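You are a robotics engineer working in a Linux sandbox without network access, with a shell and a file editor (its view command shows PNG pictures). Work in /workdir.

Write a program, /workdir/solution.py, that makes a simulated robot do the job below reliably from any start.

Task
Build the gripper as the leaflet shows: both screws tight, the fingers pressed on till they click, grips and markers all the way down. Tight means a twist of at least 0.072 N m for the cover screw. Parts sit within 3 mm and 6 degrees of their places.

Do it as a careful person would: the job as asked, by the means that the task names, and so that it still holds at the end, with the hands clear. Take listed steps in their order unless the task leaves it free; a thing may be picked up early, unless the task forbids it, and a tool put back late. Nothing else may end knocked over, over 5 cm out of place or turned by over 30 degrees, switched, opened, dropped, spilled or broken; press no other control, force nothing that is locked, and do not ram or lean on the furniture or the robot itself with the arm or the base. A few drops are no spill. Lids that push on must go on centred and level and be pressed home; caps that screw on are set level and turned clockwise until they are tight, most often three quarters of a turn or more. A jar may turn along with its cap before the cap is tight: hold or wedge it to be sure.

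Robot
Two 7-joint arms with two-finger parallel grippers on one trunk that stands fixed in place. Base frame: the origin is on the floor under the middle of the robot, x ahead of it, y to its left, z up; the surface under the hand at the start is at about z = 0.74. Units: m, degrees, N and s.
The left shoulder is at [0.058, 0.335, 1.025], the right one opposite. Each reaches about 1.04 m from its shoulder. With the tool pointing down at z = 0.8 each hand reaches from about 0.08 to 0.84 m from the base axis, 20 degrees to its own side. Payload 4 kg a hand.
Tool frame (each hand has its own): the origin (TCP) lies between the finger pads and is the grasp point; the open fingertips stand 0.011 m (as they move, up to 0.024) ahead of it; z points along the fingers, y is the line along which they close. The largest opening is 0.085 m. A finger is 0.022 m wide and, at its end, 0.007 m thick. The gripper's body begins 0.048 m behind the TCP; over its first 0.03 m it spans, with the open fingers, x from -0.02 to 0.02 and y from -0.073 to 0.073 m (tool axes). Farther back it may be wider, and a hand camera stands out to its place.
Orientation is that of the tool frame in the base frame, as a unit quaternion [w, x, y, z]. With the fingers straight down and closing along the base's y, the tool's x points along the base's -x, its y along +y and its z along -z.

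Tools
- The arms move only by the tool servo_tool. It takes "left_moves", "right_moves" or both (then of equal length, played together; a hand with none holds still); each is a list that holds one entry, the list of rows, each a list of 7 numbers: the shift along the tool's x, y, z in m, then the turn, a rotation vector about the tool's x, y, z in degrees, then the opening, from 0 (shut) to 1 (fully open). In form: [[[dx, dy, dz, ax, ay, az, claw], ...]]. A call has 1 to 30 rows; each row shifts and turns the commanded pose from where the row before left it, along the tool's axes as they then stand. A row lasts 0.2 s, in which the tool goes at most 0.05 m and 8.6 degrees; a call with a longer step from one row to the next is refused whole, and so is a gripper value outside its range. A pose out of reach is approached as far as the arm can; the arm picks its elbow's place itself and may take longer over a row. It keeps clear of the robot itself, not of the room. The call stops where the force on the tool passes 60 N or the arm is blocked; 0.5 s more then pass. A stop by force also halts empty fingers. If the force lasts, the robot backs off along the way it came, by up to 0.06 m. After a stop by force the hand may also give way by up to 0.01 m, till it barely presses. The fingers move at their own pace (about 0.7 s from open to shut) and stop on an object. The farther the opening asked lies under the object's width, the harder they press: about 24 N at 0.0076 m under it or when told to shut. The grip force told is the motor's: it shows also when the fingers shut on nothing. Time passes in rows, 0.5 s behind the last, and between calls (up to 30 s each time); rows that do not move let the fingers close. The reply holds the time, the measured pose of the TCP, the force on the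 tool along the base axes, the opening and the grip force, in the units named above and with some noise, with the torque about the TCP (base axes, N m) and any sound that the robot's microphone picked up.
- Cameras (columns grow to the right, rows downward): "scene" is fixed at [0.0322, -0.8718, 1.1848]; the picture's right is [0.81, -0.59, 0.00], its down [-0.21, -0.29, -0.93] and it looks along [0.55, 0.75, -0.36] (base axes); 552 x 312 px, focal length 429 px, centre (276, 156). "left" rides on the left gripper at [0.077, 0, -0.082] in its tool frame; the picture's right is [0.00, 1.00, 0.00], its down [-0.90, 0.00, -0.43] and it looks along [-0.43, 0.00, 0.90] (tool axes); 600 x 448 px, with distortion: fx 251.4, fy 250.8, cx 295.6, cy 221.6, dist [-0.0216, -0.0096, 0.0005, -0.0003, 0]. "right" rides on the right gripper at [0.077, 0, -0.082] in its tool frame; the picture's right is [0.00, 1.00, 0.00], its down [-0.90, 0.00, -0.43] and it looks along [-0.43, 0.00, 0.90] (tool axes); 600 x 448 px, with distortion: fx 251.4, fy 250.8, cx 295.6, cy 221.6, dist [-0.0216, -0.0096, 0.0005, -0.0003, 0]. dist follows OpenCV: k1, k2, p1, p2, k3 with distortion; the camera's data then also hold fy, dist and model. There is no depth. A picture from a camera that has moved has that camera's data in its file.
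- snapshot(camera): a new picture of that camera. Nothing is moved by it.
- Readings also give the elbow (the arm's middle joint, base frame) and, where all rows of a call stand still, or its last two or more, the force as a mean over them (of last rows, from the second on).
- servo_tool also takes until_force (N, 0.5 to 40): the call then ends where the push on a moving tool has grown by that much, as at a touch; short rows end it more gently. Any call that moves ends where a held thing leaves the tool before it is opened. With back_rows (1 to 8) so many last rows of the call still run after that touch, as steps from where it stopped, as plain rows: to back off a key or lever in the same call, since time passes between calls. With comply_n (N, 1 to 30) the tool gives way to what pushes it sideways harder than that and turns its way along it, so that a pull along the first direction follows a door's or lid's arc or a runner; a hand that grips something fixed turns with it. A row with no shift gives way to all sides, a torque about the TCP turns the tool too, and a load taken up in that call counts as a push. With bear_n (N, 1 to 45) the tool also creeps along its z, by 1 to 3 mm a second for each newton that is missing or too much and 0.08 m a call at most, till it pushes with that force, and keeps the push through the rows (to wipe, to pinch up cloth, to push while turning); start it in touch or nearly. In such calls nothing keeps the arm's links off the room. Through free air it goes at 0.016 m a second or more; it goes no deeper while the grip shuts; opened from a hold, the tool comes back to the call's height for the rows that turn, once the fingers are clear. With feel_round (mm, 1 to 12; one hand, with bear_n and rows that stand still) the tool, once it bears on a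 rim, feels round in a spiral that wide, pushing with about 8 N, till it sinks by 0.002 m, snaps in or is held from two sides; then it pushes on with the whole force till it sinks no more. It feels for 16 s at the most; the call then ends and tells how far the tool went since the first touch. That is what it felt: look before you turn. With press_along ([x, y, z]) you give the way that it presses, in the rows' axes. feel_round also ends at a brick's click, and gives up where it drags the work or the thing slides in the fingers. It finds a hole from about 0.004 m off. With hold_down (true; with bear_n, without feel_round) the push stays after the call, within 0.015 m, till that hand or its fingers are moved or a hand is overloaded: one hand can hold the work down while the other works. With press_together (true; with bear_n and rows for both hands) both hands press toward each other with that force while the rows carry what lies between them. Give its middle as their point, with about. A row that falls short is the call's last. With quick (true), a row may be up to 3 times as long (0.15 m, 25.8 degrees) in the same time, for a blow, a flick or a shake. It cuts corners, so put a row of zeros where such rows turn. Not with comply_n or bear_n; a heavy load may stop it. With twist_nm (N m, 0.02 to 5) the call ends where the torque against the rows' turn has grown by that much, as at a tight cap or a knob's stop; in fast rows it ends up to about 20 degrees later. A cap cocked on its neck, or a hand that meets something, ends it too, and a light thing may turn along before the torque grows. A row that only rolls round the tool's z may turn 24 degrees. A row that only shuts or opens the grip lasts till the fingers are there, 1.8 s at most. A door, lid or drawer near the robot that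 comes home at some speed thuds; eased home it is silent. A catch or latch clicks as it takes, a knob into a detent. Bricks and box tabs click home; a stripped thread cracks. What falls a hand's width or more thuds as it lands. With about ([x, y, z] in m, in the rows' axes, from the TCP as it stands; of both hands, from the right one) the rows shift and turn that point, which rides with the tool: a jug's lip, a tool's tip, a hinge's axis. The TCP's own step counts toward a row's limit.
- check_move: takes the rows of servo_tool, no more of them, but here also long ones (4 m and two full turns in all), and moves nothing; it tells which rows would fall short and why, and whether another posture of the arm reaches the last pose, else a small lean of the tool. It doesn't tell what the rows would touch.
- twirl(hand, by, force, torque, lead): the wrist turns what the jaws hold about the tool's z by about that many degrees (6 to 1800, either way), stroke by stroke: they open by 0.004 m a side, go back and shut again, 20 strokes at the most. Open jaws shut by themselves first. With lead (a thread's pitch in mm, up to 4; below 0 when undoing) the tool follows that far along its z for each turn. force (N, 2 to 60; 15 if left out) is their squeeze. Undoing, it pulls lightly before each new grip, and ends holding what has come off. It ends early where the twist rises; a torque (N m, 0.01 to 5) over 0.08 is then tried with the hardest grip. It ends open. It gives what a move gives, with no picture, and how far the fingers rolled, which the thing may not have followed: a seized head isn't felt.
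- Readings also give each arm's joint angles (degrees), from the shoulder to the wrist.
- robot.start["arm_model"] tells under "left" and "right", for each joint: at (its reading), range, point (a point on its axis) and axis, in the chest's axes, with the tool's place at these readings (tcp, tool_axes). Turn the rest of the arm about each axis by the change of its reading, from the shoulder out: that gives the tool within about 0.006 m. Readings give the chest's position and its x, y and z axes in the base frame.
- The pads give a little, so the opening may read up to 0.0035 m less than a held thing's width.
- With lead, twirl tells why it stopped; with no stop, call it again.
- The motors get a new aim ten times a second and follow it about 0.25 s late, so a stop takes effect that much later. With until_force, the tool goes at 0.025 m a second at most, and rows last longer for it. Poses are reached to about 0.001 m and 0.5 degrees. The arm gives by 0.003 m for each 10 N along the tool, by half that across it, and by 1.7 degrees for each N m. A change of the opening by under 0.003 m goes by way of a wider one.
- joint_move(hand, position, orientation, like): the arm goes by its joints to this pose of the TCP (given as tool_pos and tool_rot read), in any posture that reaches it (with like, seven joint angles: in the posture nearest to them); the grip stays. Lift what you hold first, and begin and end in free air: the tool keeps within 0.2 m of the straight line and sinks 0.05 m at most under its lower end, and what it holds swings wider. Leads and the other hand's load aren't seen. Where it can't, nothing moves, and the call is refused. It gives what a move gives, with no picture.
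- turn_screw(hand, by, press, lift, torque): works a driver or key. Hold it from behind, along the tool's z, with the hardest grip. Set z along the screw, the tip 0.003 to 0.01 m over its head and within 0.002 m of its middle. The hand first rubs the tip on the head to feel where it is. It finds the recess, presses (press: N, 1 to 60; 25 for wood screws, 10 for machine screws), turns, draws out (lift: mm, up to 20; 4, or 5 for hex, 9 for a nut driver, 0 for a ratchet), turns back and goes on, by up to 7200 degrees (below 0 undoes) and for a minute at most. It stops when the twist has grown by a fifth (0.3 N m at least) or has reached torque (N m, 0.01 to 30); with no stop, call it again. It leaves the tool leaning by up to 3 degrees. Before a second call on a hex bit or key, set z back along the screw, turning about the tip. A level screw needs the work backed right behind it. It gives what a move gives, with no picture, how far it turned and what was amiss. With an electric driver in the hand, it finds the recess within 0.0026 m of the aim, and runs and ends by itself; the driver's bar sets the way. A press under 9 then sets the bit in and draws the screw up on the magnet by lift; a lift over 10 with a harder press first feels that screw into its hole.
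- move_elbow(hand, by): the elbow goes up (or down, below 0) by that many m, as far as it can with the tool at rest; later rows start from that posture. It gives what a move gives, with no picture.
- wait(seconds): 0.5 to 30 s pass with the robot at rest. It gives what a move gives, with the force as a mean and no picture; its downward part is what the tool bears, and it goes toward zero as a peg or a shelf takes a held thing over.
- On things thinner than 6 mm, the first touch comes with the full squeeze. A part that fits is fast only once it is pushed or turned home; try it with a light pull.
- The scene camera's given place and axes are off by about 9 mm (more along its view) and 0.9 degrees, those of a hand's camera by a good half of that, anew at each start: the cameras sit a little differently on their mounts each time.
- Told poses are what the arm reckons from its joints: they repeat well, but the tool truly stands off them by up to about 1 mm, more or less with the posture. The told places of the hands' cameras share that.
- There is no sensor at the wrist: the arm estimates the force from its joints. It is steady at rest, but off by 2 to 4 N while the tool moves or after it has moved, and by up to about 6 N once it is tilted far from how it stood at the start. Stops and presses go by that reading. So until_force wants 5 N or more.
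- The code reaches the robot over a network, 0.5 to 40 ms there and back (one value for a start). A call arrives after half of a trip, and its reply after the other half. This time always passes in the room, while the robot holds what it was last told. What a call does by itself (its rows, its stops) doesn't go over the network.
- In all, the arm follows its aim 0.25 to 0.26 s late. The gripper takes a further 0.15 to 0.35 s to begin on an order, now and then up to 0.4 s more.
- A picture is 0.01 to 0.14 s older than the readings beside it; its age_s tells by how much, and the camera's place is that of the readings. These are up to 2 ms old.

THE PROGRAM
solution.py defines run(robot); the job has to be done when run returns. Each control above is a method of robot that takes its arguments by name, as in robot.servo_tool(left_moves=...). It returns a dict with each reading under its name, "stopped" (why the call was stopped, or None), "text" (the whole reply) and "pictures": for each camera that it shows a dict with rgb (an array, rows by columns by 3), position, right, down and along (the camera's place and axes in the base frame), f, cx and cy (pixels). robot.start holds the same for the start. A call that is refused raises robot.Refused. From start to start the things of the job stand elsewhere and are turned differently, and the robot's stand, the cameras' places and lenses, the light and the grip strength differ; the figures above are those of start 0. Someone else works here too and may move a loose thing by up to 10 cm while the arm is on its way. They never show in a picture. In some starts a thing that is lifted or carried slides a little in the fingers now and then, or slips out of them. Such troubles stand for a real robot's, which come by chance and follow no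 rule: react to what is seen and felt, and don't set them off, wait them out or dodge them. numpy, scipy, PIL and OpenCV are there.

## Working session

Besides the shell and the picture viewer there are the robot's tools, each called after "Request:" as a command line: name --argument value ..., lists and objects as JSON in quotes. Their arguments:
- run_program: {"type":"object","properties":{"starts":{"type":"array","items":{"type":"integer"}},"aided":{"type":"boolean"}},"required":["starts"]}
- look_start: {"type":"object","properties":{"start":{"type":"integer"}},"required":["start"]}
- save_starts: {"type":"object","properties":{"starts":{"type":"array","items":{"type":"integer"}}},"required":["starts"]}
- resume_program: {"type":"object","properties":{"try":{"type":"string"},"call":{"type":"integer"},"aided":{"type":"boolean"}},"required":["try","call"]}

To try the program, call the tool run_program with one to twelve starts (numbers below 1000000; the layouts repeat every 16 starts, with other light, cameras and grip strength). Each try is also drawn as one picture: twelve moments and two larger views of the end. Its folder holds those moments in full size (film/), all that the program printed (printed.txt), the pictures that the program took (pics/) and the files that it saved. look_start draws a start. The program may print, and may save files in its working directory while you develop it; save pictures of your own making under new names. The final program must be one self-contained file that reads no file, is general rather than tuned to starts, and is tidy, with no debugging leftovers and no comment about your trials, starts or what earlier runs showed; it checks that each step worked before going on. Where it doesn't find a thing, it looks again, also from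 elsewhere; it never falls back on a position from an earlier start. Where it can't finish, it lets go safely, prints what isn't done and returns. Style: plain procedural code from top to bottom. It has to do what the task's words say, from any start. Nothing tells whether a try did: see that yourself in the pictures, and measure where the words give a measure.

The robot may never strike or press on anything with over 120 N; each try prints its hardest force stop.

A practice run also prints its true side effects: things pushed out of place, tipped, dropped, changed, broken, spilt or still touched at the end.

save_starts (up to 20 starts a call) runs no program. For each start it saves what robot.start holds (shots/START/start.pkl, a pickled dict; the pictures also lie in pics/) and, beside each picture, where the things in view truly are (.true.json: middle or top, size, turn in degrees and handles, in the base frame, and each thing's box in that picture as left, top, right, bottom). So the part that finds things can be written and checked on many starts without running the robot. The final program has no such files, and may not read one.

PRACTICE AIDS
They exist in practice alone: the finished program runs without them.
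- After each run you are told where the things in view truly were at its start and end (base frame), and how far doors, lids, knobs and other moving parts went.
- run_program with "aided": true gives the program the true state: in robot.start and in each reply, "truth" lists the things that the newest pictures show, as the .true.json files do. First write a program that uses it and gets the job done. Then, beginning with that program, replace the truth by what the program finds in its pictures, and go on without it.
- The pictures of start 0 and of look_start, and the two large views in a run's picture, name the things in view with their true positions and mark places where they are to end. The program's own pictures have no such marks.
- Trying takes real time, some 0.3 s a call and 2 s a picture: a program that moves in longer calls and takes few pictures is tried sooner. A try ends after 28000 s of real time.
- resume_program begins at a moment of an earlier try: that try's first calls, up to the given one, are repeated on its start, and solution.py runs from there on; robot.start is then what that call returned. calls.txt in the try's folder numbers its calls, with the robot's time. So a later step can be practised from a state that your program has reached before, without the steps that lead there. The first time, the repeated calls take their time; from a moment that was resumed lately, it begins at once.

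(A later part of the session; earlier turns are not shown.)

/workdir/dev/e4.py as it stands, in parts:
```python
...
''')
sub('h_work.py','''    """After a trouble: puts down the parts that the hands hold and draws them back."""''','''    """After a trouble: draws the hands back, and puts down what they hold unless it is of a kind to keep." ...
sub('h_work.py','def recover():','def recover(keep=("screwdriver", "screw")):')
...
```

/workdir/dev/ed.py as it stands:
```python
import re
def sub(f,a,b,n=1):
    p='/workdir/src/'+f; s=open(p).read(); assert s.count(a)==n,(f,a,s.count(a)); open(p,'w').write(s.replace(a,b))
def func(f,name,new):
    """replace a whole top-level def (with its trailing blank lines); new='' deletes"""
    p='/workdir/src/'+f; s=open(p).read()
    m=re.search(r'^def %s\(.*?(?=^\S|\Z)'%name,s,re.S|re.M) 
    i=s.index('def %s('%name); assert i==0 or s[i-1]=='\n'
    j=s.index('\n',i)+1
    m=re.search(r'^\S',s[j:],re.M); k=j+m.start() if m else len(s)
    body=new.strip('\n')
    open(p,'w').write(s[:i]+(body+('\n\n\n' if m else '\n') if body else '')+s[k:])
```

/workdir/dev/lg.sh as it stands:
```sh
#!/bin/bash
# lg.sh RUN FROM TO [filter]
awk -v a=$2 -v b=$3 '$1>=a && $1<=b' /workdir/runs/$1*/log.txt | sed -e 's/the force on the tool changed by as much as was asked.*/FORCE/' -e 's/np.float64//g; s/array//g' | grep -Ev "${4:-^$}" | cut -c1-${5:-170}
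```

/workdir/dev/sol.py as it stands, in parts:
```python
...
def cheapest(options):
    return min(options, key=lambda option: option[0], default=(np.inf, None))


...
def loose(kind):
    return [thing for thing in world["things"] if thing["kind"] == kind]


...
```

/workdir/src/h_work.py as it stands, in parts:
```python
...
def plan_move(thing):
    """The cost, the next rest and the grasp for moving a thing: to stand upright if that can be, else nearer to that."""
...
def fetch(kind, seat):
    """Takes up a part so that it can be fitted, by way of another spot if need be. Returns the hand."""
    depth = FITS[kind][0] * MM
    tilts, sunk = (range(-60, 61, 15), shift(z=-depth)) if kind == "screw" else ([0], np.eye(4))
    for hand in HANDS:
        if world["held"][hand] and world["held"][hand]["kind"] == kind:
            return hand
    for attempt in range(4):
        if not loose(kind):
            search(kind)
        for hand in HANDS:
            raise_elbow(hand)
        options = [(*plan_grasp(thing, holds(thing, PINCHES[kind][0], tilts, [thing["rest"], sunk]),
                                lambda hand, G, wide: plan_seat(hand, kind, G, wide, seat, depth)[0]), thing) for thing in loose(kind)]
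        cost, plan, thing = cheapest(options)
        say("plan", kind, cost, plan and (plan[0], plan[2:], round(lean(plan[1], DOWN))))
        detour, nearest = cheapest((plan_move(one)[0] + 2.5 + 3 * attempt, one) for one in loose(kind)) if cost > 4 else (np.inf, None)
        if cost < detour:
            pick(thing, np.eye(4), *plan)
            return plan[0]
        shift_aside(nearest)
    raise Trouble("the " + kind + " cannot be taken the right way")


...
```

```bash
cd /workdir; cat src/a_geom.py src/b_motion.py src/g_look.py
```

```text
"""Builds the data gripper of the leaflet, guided by the two hand cameras."""
import functools
import itertools

import cv2
import numpy as np
from scipy import ndimage, spatial
from scipy.spatial.transform import Rotation

MM = 0.001
HANDS = ("left", "right")
FULL_WIDTH = 0.0853
TOOTH = 4.712 * MM
JAW = 36 * MM
COVER_TOP = 60.4 * MM
SHAFT = 184 * MM
PRESS = 8
FIRM, TIGHT = 0.14, 0.33  # twists on a screw that may be, and that surely are, more than the noise in the readings
UP = np.array([0.0, 0.0, 1.0])
BENCH = np.array([[0.24, -0.62], [1.0, 0.52]])
CELL = 0.004
world = {}


class Trouble(Exception):
    """A step did not work; the caller may try it again."""


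# ---------------------------------------------------------------- poses

def pose(rot=None, at=(0, 0, 0)):
    T = np.eye(4)
    T[:3, :3] = np.eye(3) if rot is None else rot
    T[:3, 3] = at
    return T


def shift(x=0.0, y=0.0, z=0.0):
    return pose(None, (x, y, z))


def turn(axis, degrees):
    return twist(np.r_[0, 0, 0, np.eye(3)["xyz".index(axis)] * np.radians(degrees)])


def twist(d):
    return pose(cv2.Rodrigues(np.asarray(d[3:], float))[0], d[:3])


def untwist(T):
    return np.r_[T[:3, 3], Rotation.from_matrix(T[:3, :3]).as_rotvec()]


def inv(T):
    return pose(T[:3, :3].T, -T[:3, :3].T @ T[:3, 3])


def moved(T, points):
    return np.asarray(points) @ T[:3, :3].T + T[:3, 3]


def squared(axes):
    """The rotation matrix nearest to three rounded axes."""
    return Rotation.from_matrix(np.array(axes).T).as_matrix()


def told_camera(picture):
    return pose(squared([picture["right"], picture["down"], picture["along"]]), picture["position"])


def angle(A, B):
    """Degrees between the orientations of two poses."""
    return np.degrees(np.arccos(np.clip((np.sum(A[:3, :3] * B[:3, :3]) - 1) / 2, -1, 1)))


def lean(A, B=np.eye(4)):
    """Degrees between the z axes of two poses."""
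    return np.degrees(np.arccos(np.clip(A[:3, 2] @ B[:3, 2], -1, 1)))


def heading(T):
    return np.degrees(np.arctan2(T[1, 0], T[0, 0]))


def norm(v):
    return np.linalg.norm(v, axis=-1)


def unit(v):
    return v / (norm(v)[..., None] + 1e-12)


DOWN = turn("y", 180)
LYING = shift(z=7.2 * MM) @ turn("y", 86.9)  # how the screwdriver rests on the table


def tool_down(at, yaw=0.0, tilt=0.0):
    """Fingers down at a point. At yaw 0 the camera is on the robot's side; tilt points the fingers away from it."""
    return shift(*at) @ turn("z", yaw) @ turn("y", -tilt) @ DOWN


# ---------------------------------------------------------------- the arms

def setup(robot):
    start = robot.start
    chest = pose(np.array(start["chest axes"]).T, start["chest position"])
    world.update(robot=robot, reading=start, arm={}, aim={}, claw={}, told_mount={}, mount={}, held={},
                 shapes=make_shapes(), things=[], built=[], last_seen={}, doubts=[], snaps=0, table=0.739)
    world["shapes"]["shell"] = world["shapes"]["housing"]
    for hand in HANDS:
        told = start["arm_model"][hand]
        tcp = chest @ pose(squared(told["tool_axes"]), told["tcp"])
        world["arm"][hand] = dict(at=np.array(told["at"]), range=np.array(told["range"]), tcp=tcp,
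                                  point=moved(chest, told["point"]), axis=unit(told["axis"] @ chest[:3, :3].T))
        world["told_mount"][hand] = world["mount"][hand] = inv(tcp) @ told_camera(start["pictures"][hand])
        world["aim"][hand], world["claw"][hand], world["held"][hand] = tool(hand), 1.0, None


def act(control, **args):
    try:
        world["reading"] = getattr(world["robot"], control)(**args)
    except world["robot"].Refused as refusal:
        raise Trouble("the robot refused a call: " + str(refusal))
    world["snaps"] += any(line.startswith("heard") and "snap" in line for line in world["reading"]["text"].split("\n"))
    return world["reading"]


def tool(hand):
    w, x, y, z = world["reading"][hand + "_tool_rot"]
    return pose(Rotation.from_quat([x, y, z, w]).as_matrix(), world["reading"][hand + "_tool_pos"])


def joints(hand):
    return np.array(world["reading"][hand + "_joint angles"], float)


def width(hand):
    return world["reading"][hand + "_gripper_width"]


def shoulder(hand):
    return world["arm"][hand]["point"][1]


def other(hand):
    return HANDS[1 - HANDS.index(hand)]


def forward(hand, q):
    """The tool's pose at these joint angles, and the joints' axes and points."""
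    arm, T, axes, points = world["arm"][hand], np.eye(4), [], []
    for point, axis, change in zip(arm["point"], arm["axis"], np.radians(q - arm["at"])):
        axes.append(T[:3, :3] @ axis)
        points.append(T[:3, :3] @ point + T[:3, 3])
        rot = cv2.Rodrigues(axis * change)[0]
        T = T @ pose(rot, point - rot @ point)
    return T @ arm["tcp"], np.array(axes), np.array(points)


def follow(hand, q, path):
    """Predicts the joint angles at the end of a path, and rates how awkward it is (inf: out of reach)."""
    low, high = world["arm"][hand]["range"].T
    awkward = 0.0
    for goal in path + path[-1:] * 2:
        T, axes, points = forward(hand, q)
        jacobian = np.r_[np.cross(axes, T[:3, 3] - points).T, axes.T]
        error = np.r_[goal[:3, 3] - T[:3, 3], cv2.Rodrigues(goal[:3, :3] @ T[:3, :3].T)[0].ravel()]
        for _ in range(2):
            step = np.degrees(jacobian.T @ np.linalg.solve(jacobian @ jacobian.T + 1e-4 * np.eye(6), error))
            free = (q + step > low) & (q + step < high)
            if free.all():
                break
            jacobian = jacobian * free
        q = np.clip(q + step, low, high)
        if norm(error[:3]) > 0.08 or q[3] < 8 or abs(q[2]) > 110:
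            return q, np.inf
        margin = min((q - low).min(), (high - q).min())
        awkward = max(awkward, max(0, 12 - margin) / 6 + max(0, 36 - q[3]) ** 2 / 100 + max(0, abs(q[2]) - 55) / 20)
    return q, awkward if norm(error[:3]) < 0.003 and norm(error[3:]) < 0.02 else np.inf


def between(A, B, step=0.04, degrees=8.0):
    d = untwist(inv(A) @ B)
    n = int(max(1, np.ceil(norm(d[:3]) / step), np.ceil(np.degrees(norm(d[3:])) / degrees)))
    return [A @ twist(d * k / n) for k in range(1, n + 1)]


def swing(A, B, extra):
    """A straight way from A to B that turns about the vertical, by extra degrees more than it has to."""
    rot = B[:3, :3] @ A[:3, :3].T
    spin = np.degrees(np.arctan2(rot[1, 0] - rot[0, 1], rot[0, 0] + rot[1, 1]))
    rest = untwist(inv(A) @ turn("z", -spin) @ B) * [0, 0, 0, 1, 1, 1]
    spin += extra
    n = int(max(1, np.ceil(norm(B[:3, 3] - A[:3, 3]) / 0.045), np.ceil((abs(spin) + np.degrees(norm(rest))) / 8.4)))
    return [pose((turn("z", spin * k / n) @ A @ twist(rest * k / n))[:3, :3], A[:3, 3] + (B[:3, 3] - A[:3, 3]) * k / n)
            for k in range(1, n + 1)]


def play(hand, path, opening=None, still=0, **options):
    """Sends a hand along a list of poses, with one opening for all or one for each. Returns why it stopped short, or None."""
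    poses = [world["aim"][hand]] + path
    poses += poses[-1:] * still
    claws = np.broadcast_to(world["claw"][hand] if opening is None else np.clip(np.divide(opening, FULL_WIDTH), 0, 1), len(poses) - 1)
    rows = [[*(untwist(inv(A) @ B) * np.repeat([1, 180 / np.pi], 3)).round(9).tolist(), float(claw)]
            for A, B, claw in zip(poses, poses[1:], claws)]
    world["claw"][hand], why = claws[-1], None
    for k in range(0, len(rows), 30):
        reply = act("servo_tool", **{hand + "_moves": [rows[k:k + 30]]}, **options)
        why = reply["stopped"] or ("out of reach" if "out of reach" in reply["text"] else None)
        world["aim"][hand] = tool(hand) if why or "bear_n" in options else poses[min(k + 30, len(rows))]
        load = world["held"][hand]
        if load and width(hand) < load["wide"] - 0.004:
            world["held"][hand], world["last_seen"][load["kind"]] = None, tool(hand) @ load["in_hand"]
            raise Trouble("the " + load["kind"] + " slipped out of the fingers")
        if why:
            break
    return why


def trust_reading(hand, share, turning=True):
    """Moves the remembered aim by a share of the way to where the tool is read to be."""
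    off = untwist(inv(world["aim"][hand]) @ tool(hand))
    if norm(off[:3]) > 2 * MM or np.degrees(norm(off[3:])) > 1:
        share, turning = 1.0, True
    world["aim"][hand] = world["aim"][hand] @ twist(off * share * np.repeat([1, turning], 3))


def move(hand, goal, opening=None, step=0.04, **options):
    return play(hand, between(world["aim"][hand], goal, step), opening, **options)


def settle(hand, goal, within=0.25 * MM):
    """Goes to a pose nearby, and corrects what the joints' friction leaves of the way of the TCP or of the load's foot."""
    point = world["held"][hand]["in_hand"][:3, 3] if world["held"][hand] else np.zeros(3)
    why = move(hand, goal, step=0.015, still=1)
    for _ in range(4):
        error = moved(tool(hand), point) - moved(goal, point)
        if why or norm(error * [1, 1, 0.5]) < within:
            break
        world["aim"][hand] = shift(*error * (0.6 if norm(error) < 2 * MM else 1)) @ world["aim"][hand]
        why = move(hand, goal, still=1)
    return why


def raised(T, z):
    return shift(z=max(0.0, z - T[2, 3])) @ T


def brushing(hand, path, mate):
    """Rates how near a hand and its load come on a way to the leaflet, or to the other hand at the pose mate."""
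    points, load = hand_shape(width(hand) + 0.01)["corners"][::5], world["held"][hand]
    if load:
        points = np.r_[points, moved(load["in_hand"], shape(load)["corners"][::3])]
    swept, room = np.concatenate([moved(T, points) for T in path[::-2]]), 0.03
    tall = [(shape(thing), thing["pose"], 0.0) for thing in loose("leaflet")]
    for model, T, margin in tall + [(hand_shape(width(other(hand))), mate, 0.01)] * (mate is not None):
        near = moved(inv(T), swept)
        near = near[((near > model["corners"].min(0) - 0.04) & (near < model["corners"].max(0) + 0.04)).all(1)]
        if len(near):
            room = min(room, distance(model["hull"], near).min() - margin)
    return crowding(room, 0.02)


def route(hand, goal, z, mate=None):
    """The cost and the poses of the handiest way up to a height, across, and down to a goal."""
    start = world["aim"][hand]
    A, B = raised(start, z), raised(goal, z)
    rise = between(start, A) if A[2, 3] > start[2, 3] + MM else []
    sink = between(B, goal) if B[2, 3] > goal[2, 3] + MM else []
    best = np.inf, None
    for extra in (0, 360, -360):
        path = rise + swing(A, B, extra) + sink
        if len(path) / 40 < best[0] and len(path) < len(rise + sink) + 52:
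            cost = len(path) / 40 + follow(hand, joints(hand), path)[1]
            if cost < best[0]:
                best = cheapest([best, (cost + brushing(hand, path[len(rise):], mate), path)])
    return best


def raise_elbow(hand, sunk=30):
    """Brings an elbow that has sunk to one side back over the arm."""
    if abs(joints(hand)[2]) > sunk:
        act("move_elbow", hand=hand, by=0.2)
        world["aim"][hand] = tool(hand)


def travel(hand, goal, z, opening=None):
    path = route(hand, goal, z, tool(other(hand)))[1]
    if path is None:
        raise Trouble("the arm cannot get there")
    why = play(hand, path, opening, still=1)
    if why:
        raise Trouble("the arm was stopped on its way: " + why)
    trust_reading(hand, 0.5)


def bearing(hand, at):
    """The direction from a shoulder to a point, in degrees."""
    return np.degrees(np.arctan2(at[1] - shoulder(hand)[1], at[0] - shoulder(hand)[0]))


def handiest(hand, goals, z):
    """Of several (cost, pose) options, the pose that is cheapest together with the way to it."""
    best = np.inf, None
    for cost, goal in sorted(goals, key=lambda option: option[0]):
        if cost < best[0]:
            best = cheapest([best, (cost + route(hand, goal, z, tool(other(hand)))[0], goal)])
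    if best[1] is None:
        raise Trouble("the arm cannot get there")
    return best[1]


def park(hand):
    at = shoulder(hand) * [0, 1.3, 0] + [0.45, 0, 1.02]
    if norm(tool(hand)[:3, 3] - at) > 0.02:
        z = carrying(hand) + 0.02
        travel(hand, handiest(hand, [(0.3 * (yaw < 90), tool_down(at, yaw)) for yaw in range(-45, 270, 45)], z), z)
    raise_elbow(hand)
# ---------------------------------------------------------------- keeping track of things

def known(kind):
    return [thing for thing in world["things"] + world["built"] + list(world["held"].values()) if thing and thing["kind"] == kind]


def loose(kind):
    return [thing for thing in world["things"] if thing["kind"] == kind]


def forget(thing):
    world["things"] = apart(world["things"], thing)
    world["last_seen"][thing["kind"]] = thing["pose"]


def doubt(thing):
    """Forgets a thing, and notes that it is not worth going there for it again."""
    forget(thing)
    world["doubts"].append((thing["kind"], middle(thing)))


def present(thing, pictures, T):
    """The share of a thing's inside, at a pose, in which the pictures show something other than plain ground."""
    yes, seen = showing([(picture, colour_map(picture)) for picture in pictures], moved(T, shape(thing)["probes"]), -1)
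    return (yes.sum() + 1) / (seen.sum() + 1)


def candidates(kind, pictures, low, high, fallen):
    """What find gives, rated lower where a close look has found nothing before."""
    found = find(kind, pictures, low, high, rests_of(kind, fallen))
    for thing in found:
        thing["rating"] -= 0.15 * sum(was == kind and norm(spot - middle(thing)) < 0.008 for was, spot in world["doubts"])
    return sorted(found, key=lambda thing: -thing["rating"])


def take_stock(pictures, low, high, fallen=()):
    """Forgets the things that the pictures show to be gone, and finds the missing ones in a patch of the table."""
    for thing in world["things"]:
        if thing["kind"] != "leaflet" and present(thing, pictures, thing["pose"]) < 0.45:
            forget(thing)
    for kind, (count, _, _) in KINDS.items():
        missing = count - len(known(kind))
        if missing > 0:
            found = candidates(kind, pictures, low, high, kind in fallen)
            say("found", kind, [(round(thing["rating"], 2), np.round(middle(thing), 3), round(lean(thing["rest"]))) for thing in found[:3]])
            world["things"] += [thing for thing in found if thing["rating"] > 0.33][:missing]


def sweep(aside=0.0):
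    """Pictures of the whole table."""
    pictures, row = [], [(0.42, 0.94, 0), (0.57, 0.94, 0), (0.70, 0.96, 12)]
    if any(from_behind(hand) for hand in HANDS):
        put_back()
    for hand, lanes in (("right", (-0.38, -0.12)), ("left", (0.36, 0.12))):
        park(other(hand))
        for y, stops in zip(lanes, (row, row[::-1])):
            for x, z, tilt in stops:
                goals = [(abs(yaw) / 30, tool_down((x - aside, y + aside, z), yaw, tilt)) for yaw in (0, -15, 15, -30, 30)]
                travel(hand, handiest(hand, goals, z), z, None if world["held"][hand] else FULL_WIDTH)
                pictures.append(look(hand))
    return pictures


def survey():
    pictures = sweep()
    for hand in HANDS:
        say("cal", calibrate(hand, [picture for picture in pictures if picture["hand"] == hand]))
    take_stock(pictures, *BENCH)
    map_ground(pictures)


def look_round(spot):
    """Close pictures of the table round a spot."""
    hand = min(HANDS, key=lambda hand: norm(spot - shoulder(hand)) + bool(world["held"][hand]) + from_behind(hand))
    park(other(hand))
    pictures = []
    for dx, dy in ((0.03, 0.06), (0.03, -0.06), (-0.05, -0.05), (-0.05, 0.05)):
        goals = []
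        for yaw, tilt, up in itertools.product((0, -30, 30, -60, 60, 180), (0, 20, 40), (0.095, 0.13, 0.17)):
            T = shift(spot[0] + dx, spot[1] + dy, world["table"]) @ tool_down((0, 0, 0), bearing(hand, spot) + yaw, tilt) @ shift(z=-up)
            if in_reach(hand, T) and T[2, 3] > world["table"] + 0.085 and clearance(T, FULL_WIDTH) > 0.02:
                goals.append((abs(yaw) / 60 + tilt / 30 + up * 15, T))
        try:
            travel(hand, handiest(hand, goals, cruise()), cruise(), None if world["held"][hand] else FULL_WIDTH)
            pictures.append(look(hand))
        except Trouble:
            continue
    return pictures


def search(kind):
    """Looks for a part where it was last, then wherever something like it shows on the whole table."""
    spots = [moved(world["last_seen"][kind], world["shapes"][kind]["probes"][0])] if kind in world["last_seen"] else []
    for aside in (0.04, -0.03, None):
        for spot in spots:
            take_stock(look_round(spot), spot[:2] - 0.15, spot[:2] + 0.15, [kind])
            if loose(kind):
                return
        if aside:
            spots = [middle(thing) for thing in candidates(kind, sweep(aside), *BENCH, True)[:3]]
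    raise Trouble("no " + kind + " is to be seen")


def slid_over(picture, thing, span):
    """The poses, the best first, at which a thing fits a picture when it is slid and turned a little on the table."""
    found, centre = [], middle(thing)
    hiding = screens(picture, centre, thing)
    for yaw in (0, -7, 7, -14, 14):
        if abs(yaw) < 180 / KINDS[thing["kind"]][1]:
            T = shift(*centre) @ turn("z", yaw) @ shift(*-centre) @ thing["pose"]
            match, step = slide(picture, shape(thing), T, hiding, span)
            found.append((-match, shift(*on_level(picture, project(picture, centre) + step, centre[2])[0] - centre) @ T))
    return [T for _, T in sorted(found, key=lambda option: option[0])]


def bar_contrast(picture, T):
    """How much darker a marker's top is along the place of its bar than beside it."""
    lines = moved(T, np.array([ring([(x, y) for y in (-3, -1, 1, 3)], 18.1) for x in (-2.03, -4.07, 0.5)]))
    return sample(smooth(picture), project(picture, lines)).mean((1, 2)) @ [-2, 1, 1]


def confirm(thing, picture):
    """Measures a thing in a close picture, or forgets it if it isn't there."""
    fits = [measure(thing, [picture], T) for T in [thing["pose"]] + slid_over(picture, thing, 14)[:2]]
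    T, support = max(fits, key=lambda result: result[1])
    if thing["kind"] == "marker" and lean(T) < 30:
        T, support = measure(thing, [picture], max((T @ turn("z", a) for a in (0, 90, 180, 270)), key=lambda S: bar_contrast(picture, S)))
    say("confirm", thing, T, support)
    if support < (0.2 if thing["kind"] == "screw" else 0.38) or present(thing, [picture], T) < 0.6:
        doubt(thing)
        raise Trouble("the " + thing["kind"] + " is not where it was")
    thing["pose"] = T


def best_fit(fits, expected):
    """Of several (pose, support) results the best; those far from the expected pose have to be better to count."""
    return max(fits, key=lambda result: result[1] - 12 * norm(result[0][:3, 3] - expected[:3, 3]))


def check_hold(hand, picture):
    """Measures how a thing lies in the fingers. It may have slid down the pads, and the long screwdriver may be askew."""
    thing = world["held"][hand]
    thing["pose"] = expected = picture["tool"] @ thing["in_hand"]
    pads, views = picture["tool"] @ shift(z=0.02), [(picture, screens(picture, picture["tool"][:3, 3], thing))]
    if thing["kind"] == "screwdriver":
        sureness = belief((1.5, 0.5, 2), (2, 2, 0.5), inv(expected) @ pads)
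        starts = [pads @ turn("x", a) @ turn("y", b) @ inv(pads) @ expected for a in (0, -1.5, 1.5) for b in (0, -1.5, 1.5)]
    else:
        sureness = belief((0.3, 0.2, 2.5), (0.3, 0.8, 0.4), inv(expected) @ pads)
        starts = [shift(z=-slid * MM) @ expected for slid in (0, 2.5, 5, 7.5)]
    T, support = best_fit([fit(shape(thing), T, views, expected, sureness) for T in starts], expected)
    say("hold", thing, T, support, picture["tool"])
    thing["in_hand"] = inv(picture["tool"]) @ T


def check_tip(hand, picture):
    """Measures where the tip of the held screwdriver is, once its height is known."""
    thing = world["held"][hand]
    thing["pose"] = expected = picture["tool"] @ thing["in_hand"]
    views, sureness = [(picture, screens(picture, expected[:3, 3], thing))], belief((3, 3, 0.1), (1, 1, 0.3))
    starts = [shift(*(picture["tool"][:3, :2] @ (x * MM, y * MM))[:2]) @ expected for x in (0, -1.5, 1.5, -3, 3) for y in (0, -1.2, 1.2)]
    T, support = best_fit([fit(shape(thing), T, views, expected, sureness) for T in starts], expected)
    say("tip", thing, T, support, picture["tool"])
    thing["in_hand"] = inv(picture["tool"]) @ T


def round_spot(picture, colour, centre, outline, radius, across):
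    """The level shift at which something round at a centre lacks a colour most against its ground, and how clearly it does.

    The outline is a list of (degrees from the camera's side, height in mm); across limits the shift to the sides."""
    image, sight = smooth(picture) @ np.float32(colour), camera(picture)[:3, 3] - centre
    axes = turn("z", np.degrees(np.arctan2(sight[1], sight[0])))
    shifts = moved(axes, table_grid((-0.0045, -across), (0.0045, across), 0, 0.0001).reshape(-1, 1, 3))
    outer, inner = (sample(image, project(picture, centre + shifts + [moved(axes @ turn("z", a), (r, 0, z * MM)) for a, z in outline]))
                    for r in (radius + 0.7 * MM, radius - 0.7 * MM))
    best = (outer - inner).mean(1).argmax()
    return shifts[best, 0], 1 - inner[best].mean() / max(outer[best].mean(), 20)


def check_screw(hand, picture):
    """Measures where the tip of a held screw is while it touches the cover."""
    screw, outline = world["held"][hand], [(a, 0.2) for a in range(-90, 91, 15)] + [(a, z) for a in (-90, 90) for z in (1.5, 3)]
    T = picture["tool"] @ screw["in_hand"]
    off, clear = round_spot(picture, (-1, 0, 1), T[:3, 3], outline, 2 * MM, 0.002)
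    say("screw", off @ picture["tool"][:3, :3] * 1e3, clear)
    if clear < 0.2:
        raise Trouble("the screw's tip is not to be seen")
    screw["in_hand"] = inv(picture["tool"]) @ shift(*off) @ T


def hole_in_cover(picture, seat):
    """A screw's seat, put under the cover's hole as a picture shows it."""
    work, outline = housing()["pose"], [(a, 0) for a in range(0, 360, 20)]
    off, clear = round_spot(picture, (0, 0, 1), moved(work, [*seat[:2, 3], COVER_TOP]), outline, 2.7 * MM, 0.004)
    say("hole", off @ work[:3, :3] * 1e3, clear)
    return shift(*off @ work[:3, :3] * [1, 1, 0] * (clear > 0.3)) @ seat


def assembled(parts):
    return merged([(world["shapes"]["shell"], np.eye(4))] + [(shape(part), part["seat"]) for part in parts])


def rebuild():
    """Makes one shape of the housing and what is fitted to it."""
    world["shapes"]["housing"] = assembled(world["built"])


def check_work(pictures):
    """Measures where the housing stands."""
    work = housing()
    if len(pictures) == 1:
        confirm(work, pictures[0])
    views = [(picture, screens(picture, middle(work), work)) for picture in pictures]
    T, support = fit(shape(work), work["pose"], views, level(work, work["pose"]), belief([20, 20, 1], [0.15, 0.15, 20]))
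    say("work", work, T, support)
    work["pose"] = T


def upright(T):
    return shift(*T[:3, 3]) @ turn("z", heading(T))


def in_line(T):
    """A pose on the housing's long axis and square to it, as near as can be to the given one."""
    return shift(T[0, 3], 0, T[2, 3]) @ turn("z", 180 * round(heading(T) / 180))


def fit_fitted(parts, pictures, expected, steps, sureness):
    """The pose on the housing of the first of several parts that move as one, and the share of their edges found."""
    work = housing()
    model = merged([(shape(part), inv(parts[0]["seat"]) @ part["seat"]) for part in parts])
    others = assembled(apart(world["built"], *parts))["hull"], work["pose"]
    views = [(picture, screens(picture, middle(work), work) + [others]) for picture in pictures]
    expected, steps = work["pose"] @ expected, np.array(steps) @ work["pose"][:3, :3].T
    match = edge_match(views, model, expected, steps)
    peaks = [k for k in np.argsort(-match) if len(steps) < 4 or match[k] == match[max(0, k - 1):k + 2].max()][:3]
    T, support = best_fit([fit(model, shift(*steps[k]) @ expected, views, expected, sureness) for k in peaks], expected)
    return inv(work["pose"]) @ T, support


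def check_train(root, pictures):
    """Measures a part in the housing again, along with all that rides on it. A rack may have slid."""
    parts = [part for part in world["built"] if part["root"] == root]
    was, slides = parts[0]["seat"], parts[0]["kind"] == "rack"
    steps = [(x * MM, 0, 0) for x in (np.arange(-12, 12.1, 0.75) if slides and len(pictures) <= len(parts) else [0])]
    T, support = fit_fitted(parts, pictures, in_line(was), steps, belief([5 if slides else 1, 0.3, 0.15], [0.3, 0.3, 0.5]))
    say("parent", dict(parts[0], pose=was), T, support)
    if support > 0.25:
        for part in parts:
            part["seat"] = upright(T) @ inv(was) @ part["seat"]
        rebuild()
```

```bash
cd /workdir/dev && python - <<'E'
from ed import *
sub('h_work.py','''        detour, nearest = cheapest((plan_move(one)[0] + 2.5 + 3 * attempt, one) for one in loose(kind)) if cost > 4 else (np.inf, None)
''','''        awkward = loose(kind) if cost > (20 if kind == "screw" else 5) else []
        detour, nearest = cheapest((plan_move(one)[0] + 2.5 + 3 * attempt, one) for one in awkward)
''')
E
cd /workdir && python build.py h_base && cd dev && timeout 200 python fake.py 10 11 12 2>&1 | tail -20
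```

```text
2070 lines
10 18s sim 891 SET housing [ 0.39 -0.03]|p:scre 4.7 r15|tilt14|tilt12|meet 2.0 [2.  4.5 2.  4.5 2.  6.6 2.  inf]|q[-37.  90.  26.]|q[-39.  71.  14.]|meet 0.7 [0.7 0.7 0.7 0.7]|SET screwdriver [ 0.63 -0.34]|p:fing 6.4 r|tilt15|SET finger [0.37 0.12]|p:mark 8.3 r|SET marker [0.36 0.11]|p:mark 3.5 r
11 16s sim 822 SET housing [0.39 0.01]|p:cove inf -|tilt15|SET cover [0.34 0.21]|tilt13|meet 0.9 [1.  inf 0.9 4.8 1.1 inf 0.9 inf]|q[-22.  95.  45.]|q[-49.  78. 110.]|meet 0.7 [0.7 0.7 0.7 0.7 2.9]|SET screwdriver [ 0.62 -0.49]|p:mark 3.2 l|p:mark 3.2 r
12 14s sim 858 SET housing [ 0.39 -0.01]|meet 0.9 [0.9 4.8 0.9 4.8 1.2 inf 0.9 inf]|q[-19.  93.  69.]|q[-31.  75.  82.]|meet 0.7 [0.8 0.7 4.5 0.8 0.9 0.7]|SET screwdriver [ 0.52 -0.46]|p:fing inf -|tilt15|SET finger [0.51 0.01]|p:grip inf -|tilt29|SET grip [ 0.5  -0.01]|p:mark 3.9 r|p:mark 3.8 r
```

Request:
run_program --starts '[27,28]'

```text
start 27: the program ran to its end; ended at 1073 s after 440 calls; force stops 0; side effects: none; picture: runs/050_start27/film.png
truly, at the start (base frame, m): gripper housing middle [0.596, -0.183, 0.766], turned -87.0 degrees; servo middle [0.405, -0.343, 0.76], turned 123.0 degrees; pinion middle [0.607, -0.061, 0.745], turned 14.0 degrees; jaw rack middle [0.369, -0.169, 0.755], turned -128.0 degrees; jaw rack middle [0.502, -0.295, 0.757], turned 147.0 degrees; slotted cover middle [0.71, 0.009, 0.744], turned 87.0 degrees; finger grip middle [0.673, 0.186, 0.75], turned -84.0 degrees; finger marker middle [0.687, -0.222, 0.749], turned -180.0 degrees; finger grip middle [0.699, -0.131, 0.752], turned 11.0 degrees; finger marker middle [0.478, -0.188, 0.749], turned 38.0 degrees; cover screw middle [0.631, -0.281, 0.75], turned -132.0 degrees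; cover screw middle [0.525, -0.233, 0.75], turned 47.0 degrees; gripper finger middle [0.638, 0.099, 0.767], turned -174.0 degrees; gripper finger middle [0.51, -0.092, 0.767], turned -10.0 degrees
truly, at the end (base frame, m): gripper housing middle [0.39, 0.007, 0.764], turned -90.0 degrees; servo middle [0.39, 0.007, 0.768], turned 91.0 degrees; pinion middle [0.39, 0.007, 0.785], turned 17.0 degrees; jaw rack middle [0.396, -0.001, 0.797], turned 90.0 degrees; jaw rack middle [0.451, -0.261, 0.745], turned 173.0 degrees; slotted cover middle [0.71, 0.009, 0.744], turned 87.0 degrees; finger grip middle [0.673, 0.186, 0.75], turned -84.0 degrees; finger marker middle [0.687, -0.222, 0.749], turned -180.0 degrees; finger grip middle [0.699, -0.131, 0.752], turned 11.0 degrees; finger marker middle [0.478, -0.188, 0.749], turned 38.0 degrees; cover screw middle [0.631, -0.281, 0.75], turned -132.0 degrees; cover screw middle [0.525, -0.233, 0.75], turned 47.0 degrees; gripper finger middle [0.638, 0.099, 0.767], turned -174.0 degrees; gripper finger middle [0.556, -0.099, 0.759], turned -9.0 degrees; cross screwdriver middle [0.732, -0.471, 0.755], turned -169.0 degrees
^^^^^^^^^^^^^^^^^^^^^^^^^^^^^
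  File "solution.py", line 2060, in insist
    RESULTS.append(_insist(step,*args,**kw)); return RESULTS[-1]
                   ~~~~~~~^^^^^^^^^^^^^^^^^
  File "solution.py", line 1504, in insist
    say("TROUBLE", str(trouble))
    ~~~^^^^^^^^^^^^^^^^^^^^^^^^^
  File "solution.py", line 2035, in say
    if len(NOTE)>7 or world['reading']['t']>1900 or sum('to be seen' in n for n in NOTE)>1: raise RuntimeError('given up')
                                                                                            ^^^^^^^^^^^^^^^^^^^^^^^^^^^^^^
RuntimeError: given up

built 3 calls 440 t 1073 troubles 6 ['60 the servo slipped out of the fingers', '194 the rack slipped out of the fingers', '203 the fingers cannot get at the rack']

start 28: the program ran to its end; ended at 1481 s after 832 calls; force stops 0; side effects: none; picture: runs/050_start28/film.png
truly, at the start (base frame, m): gripper housing middle [0.461, -0.004, 0.766], turned -109.0 degrees; servo middle [0.577, -0.247, 0.762], turned -140.0 degrees; pinion middle [0.555, -0.141, 0.745], turned 170.0 degrees; jaw rack middle [0.574, 0.209, 0.755], turned 40.0 degrees; jaw rack middle [0.701, -0.187, 0.757], turned 154.0 degrees; slotted cover middle [0.588, 0.033, 0.744], turned -84.0 degrees; finger grip middle [0.806, 0.11, 0.752], turned -148.0 degrees; finger marker middle [0.671, -0.076, 0.749], turned -175.0 degrees; finger grip middle [0.725, -0.105, 0.752], turned 91.0 degrees; finger marker middle [0.611, -0.148, 0.749], turned 169.0 degrees; cover screw middle [0.67, -0.315, 0.75], turned 113.0 degrees; cover screw middle [0.419, -0.42, 0.748], turned 19.0 degrees; gripper finger middle [0.701, 0.032, 0.767], turned 24.0 degrees; gripper finger middle [0.511, -0.168, 0.767], turned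 -86.0 degrees
truly, at the end (base frame, m): gripper housing middle [0.39, -0.01, 0.764], turned -90.0 degrees; servo middle [0.39, -0.011, 0.768], turned -90.0 degrees; jaw rack middle [0.383, -0.002, 0.797], turned -90.0 degrees; slotted cover middle [0.39, -0.01, 0.795], turned -90.0 degrees; finger grip middle [0.39, 0.024, 0.848], turned 90.0 degrees; finger marker middle [0.39, -0.068, 0.823], turned 89.0 degrees; finger grip middle [0.39, -0.045, 0.848], turned 91.0 degrees; finger marker middle [0.39, 0.047, 0.823], turned 90.0 degrees; cover screw middle [0.39, -0.07, 0.793], turned 66.0 degrees; cover screw middle [0.39, 0.05, 0.793], turned -11.0 degrees; gripper finger middle [0.39, 0.037, 0.827], turned -90.0 degrees; gripper finger middle [0.39, -0.058, 0.827], turned 91.0 degrees; cross screwdriver middle [0.63, -0.416, 0.755], turned -156.0 degrees; rover battery middle [0.509, -0.68, 0.753], turned -90.0 degrees; rover deck middle [0.649, -0.655, 0.748], turned -90.0 degrees
The gripper is built.
built 13 calls 832 t 1481 troubles 3 ['103 the rack is not where it was', '752 the marker needs another grasp', '757 the marker needs another grasp']
```

View /workdir/runs/050_start28/film.png

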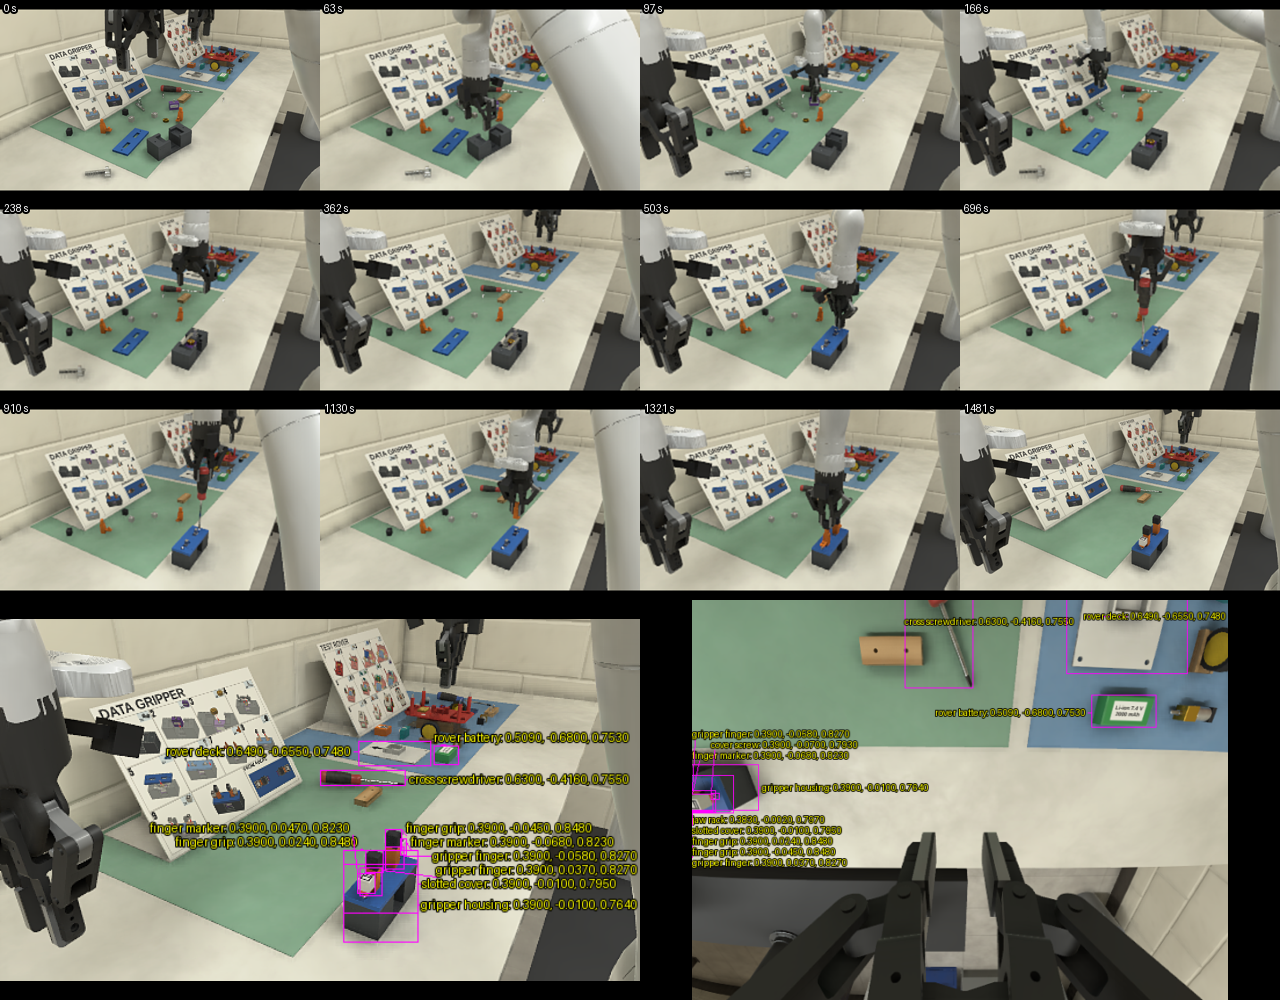

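```bash
cd /workdir; dev/lg.sh 050_start27 0 300 'cal|found (cover|grip|marker|screw|finger|pinion|leaf|hous)' 200 | head -150
```

```text
15    > right hand out of reach, approached as far as the arm can: row 1
27 found block [((0.74), ([ 0.579, -0.35 ,  0.748]), 0)]
27 found servo [((0.71), ([ 0.405, -0.343,  0.76 ]), 0)]
27 found rack [((0.56), ([ 0.501, -0.295,  0.757]), 0), ((0.54), ([ 0.368, -0.169,  0.755]), 0), ((0.32), ([0.88 , 0.4  , 0.756]), 0)]
27 ========= add servo t 29.9 cpu 92 MB 293
30 confirm housing sup 0.67 d 0.75 -0.13 0.29 0.15 -0.10 0.05 | at 596.23 -182.11 740.03 -0.09 -0.19 92.69
33 between housing sup 0.65 d -0.14 0.06 -0.06 0.07 0.04 0.00 | at 596.18 -182.26 739.97 -0.07 -0.10 92.69
39 width 0.058 0.058 30.8
42 hold housing sup 0.35 d -0.30 0.51 4.16 -0.41 -0.43 0.16 | at 51.79 0.51 64.41 179.59 0.25 0.51
44    > stopped in row 11 (right hand): FORCE
44 set_down housing sup 0.00 d 0.00 0.00 -1.09 -0.32 0.08 0.00 | at 390.33 9.07 737.91 -0.32 -0.19 90.16
47    > right hand out of reach, approached as far as the arm can: row 1
47 plan servo 0.4357 ('right', (0.022, 0.044), 0)
49 confirm servo sup 0.88 d 0.46 -0.15 0.59 0.12 -0.32 0.08 | at 404.89 -342.89 738.65 -0.08 0.12 123.24
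52 between servo sup 0.86 d -0.13 -0.00 -0.42 0.02 0.16 0.00 | at 404.97 -343.00 738.23 -0.24 0.23 123.24
58 width 0.0221 0.022 31.2
60    > heard: thud
60    > stopped in row 10 (right hand): the held thing left the tool; the commanded pose is now the measured one
60 TROUBLE the servo slipped out of the fingers @ insist add take_aim travel play
68 found servo [((0.05), ([ 0.406, -0.25 ,  0.759]), 180)]
104 found servo [((0.64), ([ 0.409, -0.272,  0.76 ]), 0)]
105    > right hand out of reach, approached as far as the arm can: row 1
105 plan servo 0.9833 ('right', (0.022, 0.044), 0)
107 confirm servo sup 0.87 d 0.49 0.25 0.62 -0.20 0.19 0.38 | at 408.47 -271.32 738.68 -0.16 0.14 116.32
110 between servo sup 0.88 d -0.15 -0.18 -0.21 -0.15 -0.04 -0.14 | at 408.70 -271.38 738.48 -0.22 -0.04 116.18
114 width 0.0221 0.022 30.9
117 hold servo sup 0.76 d -0.37 -0.06 0.17 0.10 -0.16 -0.17 | at -0.28 -0.06 41.89 -179.90 0.27 -0.31
117 confirm housing sup 0.69 d -1.84 0.19 -1.08 -0.34 0.14 0.46 | at 390.14 7.23 737.92 -0.37 -0.16 90.62
117 work housing sup 0.69 d 0.01 0.04 0.03 0.27 -0.11 0.00 | at 390.10 7.24 737.95 -0.07 -0.03 90.62
120 hold servo sup 0.82 d 0.17 -0.02 -0.32 0.07 0.09 -0.12 | at -0.11 -0.08 41.57 -179.83 0.46 -0.17
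120 work housing sup 0.72 d 0.14 0.28 -0.16 -0.00 0.00 0.02 | at 389.83 7.38 737.79 -0.08 -0.03 90.64
125 entry -0.13 -0.40 46.78 -0.08 0.08 -0.02 F [0.5, -0.8, -0.5]
127    > stopped in row 16 (right hand): FORCE
127 down 0.10 -0.34 0.68 -0.08 0.08 -0.02 F [1.3, -0.3, 0.6]
133 work housing sup 0.79 d 0.16 -0.03 0.22 0.04 -0.04 -0.06 | at 389.85 7.54 738.01 -0.02 -0.02 90.58
133 inspect servo sup 0.85 d 0.54 -0.02 0.56 -0.03 -0.21 -0.25 | at 0.54 -0.02 8.61 -0.03 -0.21 -0.25
133 ========= add pinion t 223.1 cpu 114 MB 293
133 plan pinion 0.9578 ('right', (0.0233, 0.0453), 0)
135 confirm pinion sup 0.78 d -0.24 1.15 1.54 -0.53 1.53 -0.09 | at 605.96 -60.69 741.24 -1.44 -0.22 13.92
138 between pinion sup 0.77 d -0.01 0.26 -0.37 1.59 0.53 0.02 | at 605.89 -60.45 740.87 0.09 0.51 13.94
143 width 0.0235 0.0233 31.0
146 hold pinion sup 0.70 d -0.09 -0.01 0.14 -0.06 0.12 0.00 | at -0.16 -0.01 26.18 -127.16 -127.16 0.39
146 confirm housing sup 0.74 d -0.23 0.35 -0.13 0.07 -0.03 -0.13 | at 389.51 7.31 737.89 0.06 0.01 90.45
146 work housing sup 0.73 d -0.00 -0.02 0.01 -0.05 0.03 -0.02 | at 389.53 7.30 737.89 -0.00 -0.01 90.43
146 parent servo sup 0.75 d -0.17 -0.02 -0.02 -0.08 -0.16 0.26 | at 0.36 -0.04 8.03 -0.08 -0.16 0.00
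149 hold pinion sup 0.71 d 0.00 0.01 -0.33 -0.05 -0.62 -0.06 | at -0.16 0.00 25.84 127.12 127.00 0.24
149 work housing sup 0.78 d 0.28 -0.08 -0.01 -0.01 -0.03 0.04 | at 389.61 7.58 737.88 0.01 -0.04 90.47
149 parent servo sup 0.77 d -0.22 -0.01 0.01 -0.06 -0.14 -0.18 | at 0.15 -0.05 8.04 -0.06 -0.14 -0.17
154 entry 0.57 -0.36 11.64 0.00 0.20 -0.03 F [-1.4, -1.3, -0.4]
155    > stopped in row 14 (right hand): FORCE
155 down 0.44 -0.44 1.04 0.00 0.20 -0.03 F [-1.3, -1.6, 1.6]
161 work housing sup 0.72 d -0.19 -0.01 0.06 -0.01 0.00 0.17 | at 389.61 7.40 737.94 0.01 -0.04 90.64
161 inspect pinion sup 0.73 d -0.08 0.12 1.89 -1.86 -0.50 0.09 | at 0.25 0.06 44.03 -1.91 0.83 -77.22
161 ========= add rack t 254.1 cpu 116 MB 293
161 plan rack 0.8413 ('right', (0.0091, 0.0311), 0)
163 confirm rack sup 0.56 d -0.76 -1.50 1.23 -0.87 0.66 0.72 | at 390.03 -149.45 739.76 0.55 0.73 -128.11
166 between rack sup 0.54 d 0.17 0.35 -1.54 -0.67 -0.42 0.30 | at 390.21 -149.77 738.22 -0.28 1.24 -127.81
169 width 0.0092 0.0091 30.8
172 hold rack sup 0.76 d -0.22 -0.19 -0.45 0.30 -0.66 -0.22 | at 0.01 -0.19 44.23 -126.68 127.16 -0.14
172 confirm housing sup 0.69 d 0.17 -0.21 -0.15 -0.01 -0.07 -0.12 | at 389.82 7.57 737.79 0.06 -0.11 90.53
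172 work housing sup 0.70 d -0.01 -0.01 0.00 0.02 0.09 0.00 | at 389.83 7.56 737.79 0.00 -0.01 90.53
175 hold rack sup 0.66 d -0.41 -0.06 -0.07 0.15 -0.87 0.19 | at -0.40 -0.25 44.16 -126.37 126.43 -0.94
175 work housing sup 0.69 d 0.06 -0.02 -0.15 -0.01 0.01 0.03 | at 389.85 7.62 737.64 -0.02 -0.01 90.56
176 entry 0.09 -0.18 11.80 -0.05 0.13 -0.07 F [-0.6, -1.0, 1.2]
177    > stopped in row 14 (right hand): FORCE
177 down -0.30 0.32 0.70 0.06 0.13 -0.07 F [1.0, -1.1, 2.1]
183 work housing sup 0.67 d 0.03 -0.41 -0.11 -0.10 0.04 -0.10 | at 390.26 7.65 737.53 -0.13 -0.06 90.46
183 inspect rack sup 0.76 d 0.38 -0.06 0.57 -0.75 -0.30 -0.35 | at -35.63 -0.06 42.87 -0.75 -0.30 -0.35
183 ========= add rack t 280.8 cpu 118 MB 293
183 plan rack 0.7152 ('right', (0.0091, 0.0311), 0)
185 confirm rack sup 0.67 d -0.42 -0.20 0.05 0.15 0.29 -0.09 | at 521.99 -315.12 739.96 -0.40 0.04 146.62
188 between rack sup 0.70 d -0.10 0.02 0.09 0.15 -0.18 0.23 | at 522.06 -315.20 740.05 -0.10 0.16 146.85
192 width 0.0088 0.0091 31.0
194    > heard: thud
194    > stopped in row 12 (right hand): the held thing left the tool; the commanded pose is now the measured one
194 TROUBLE the rack slipped out of the fingers @ insist add take_aim travel play
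202 found rack [((0.48), ([ 0.451, -0.261,  0.745]), 99), ((0.25), ([0.43 , 0.016, 0.744]), 99)]
203    > right hand out of reach, approached as far as the arm can: row 1
203 plan rack inf None
203 TROUBLE the fingers cannot get at the rack @ insist add fetch shift_aside
213 found rack [((0.41), ([ 0.451, -0.262,  0.745]), 99), ((0.07), ([ 0.572, -0.351,  0.751]), 90)]
214    > right hand out of reach, approached as far as the arm can: row 1
214 plan rack inf None
214 TROUBLE the fingers cannot get at the rack @ insist add fetch shift_aside
224 found rack [((0.3), ([ 0.45 , -0.262,  0.745]), 99)]
259 found rack [((0.23), ([ 0.798, -0.398,  0.775]), 98), ((0.18), ([ 0.767, -0.474,  0.744]), 99), ((0.16), ([ 0.971, -0.527,  0.743]), 99)]
268 found rack [((0.25), ([1.005, 0.353, 0.746]), 123), ((0.24), ([0.966, 0.415, 0.744]), 99), ((0.21), ([0.998, 0.482, 0.745]), 123)]
277 found rack [((0.23), ([ 0.45 , -0.261,  0.745]), 99), ((0.07), ([ 0.571, -0.353,  0.745]), 123)]
```

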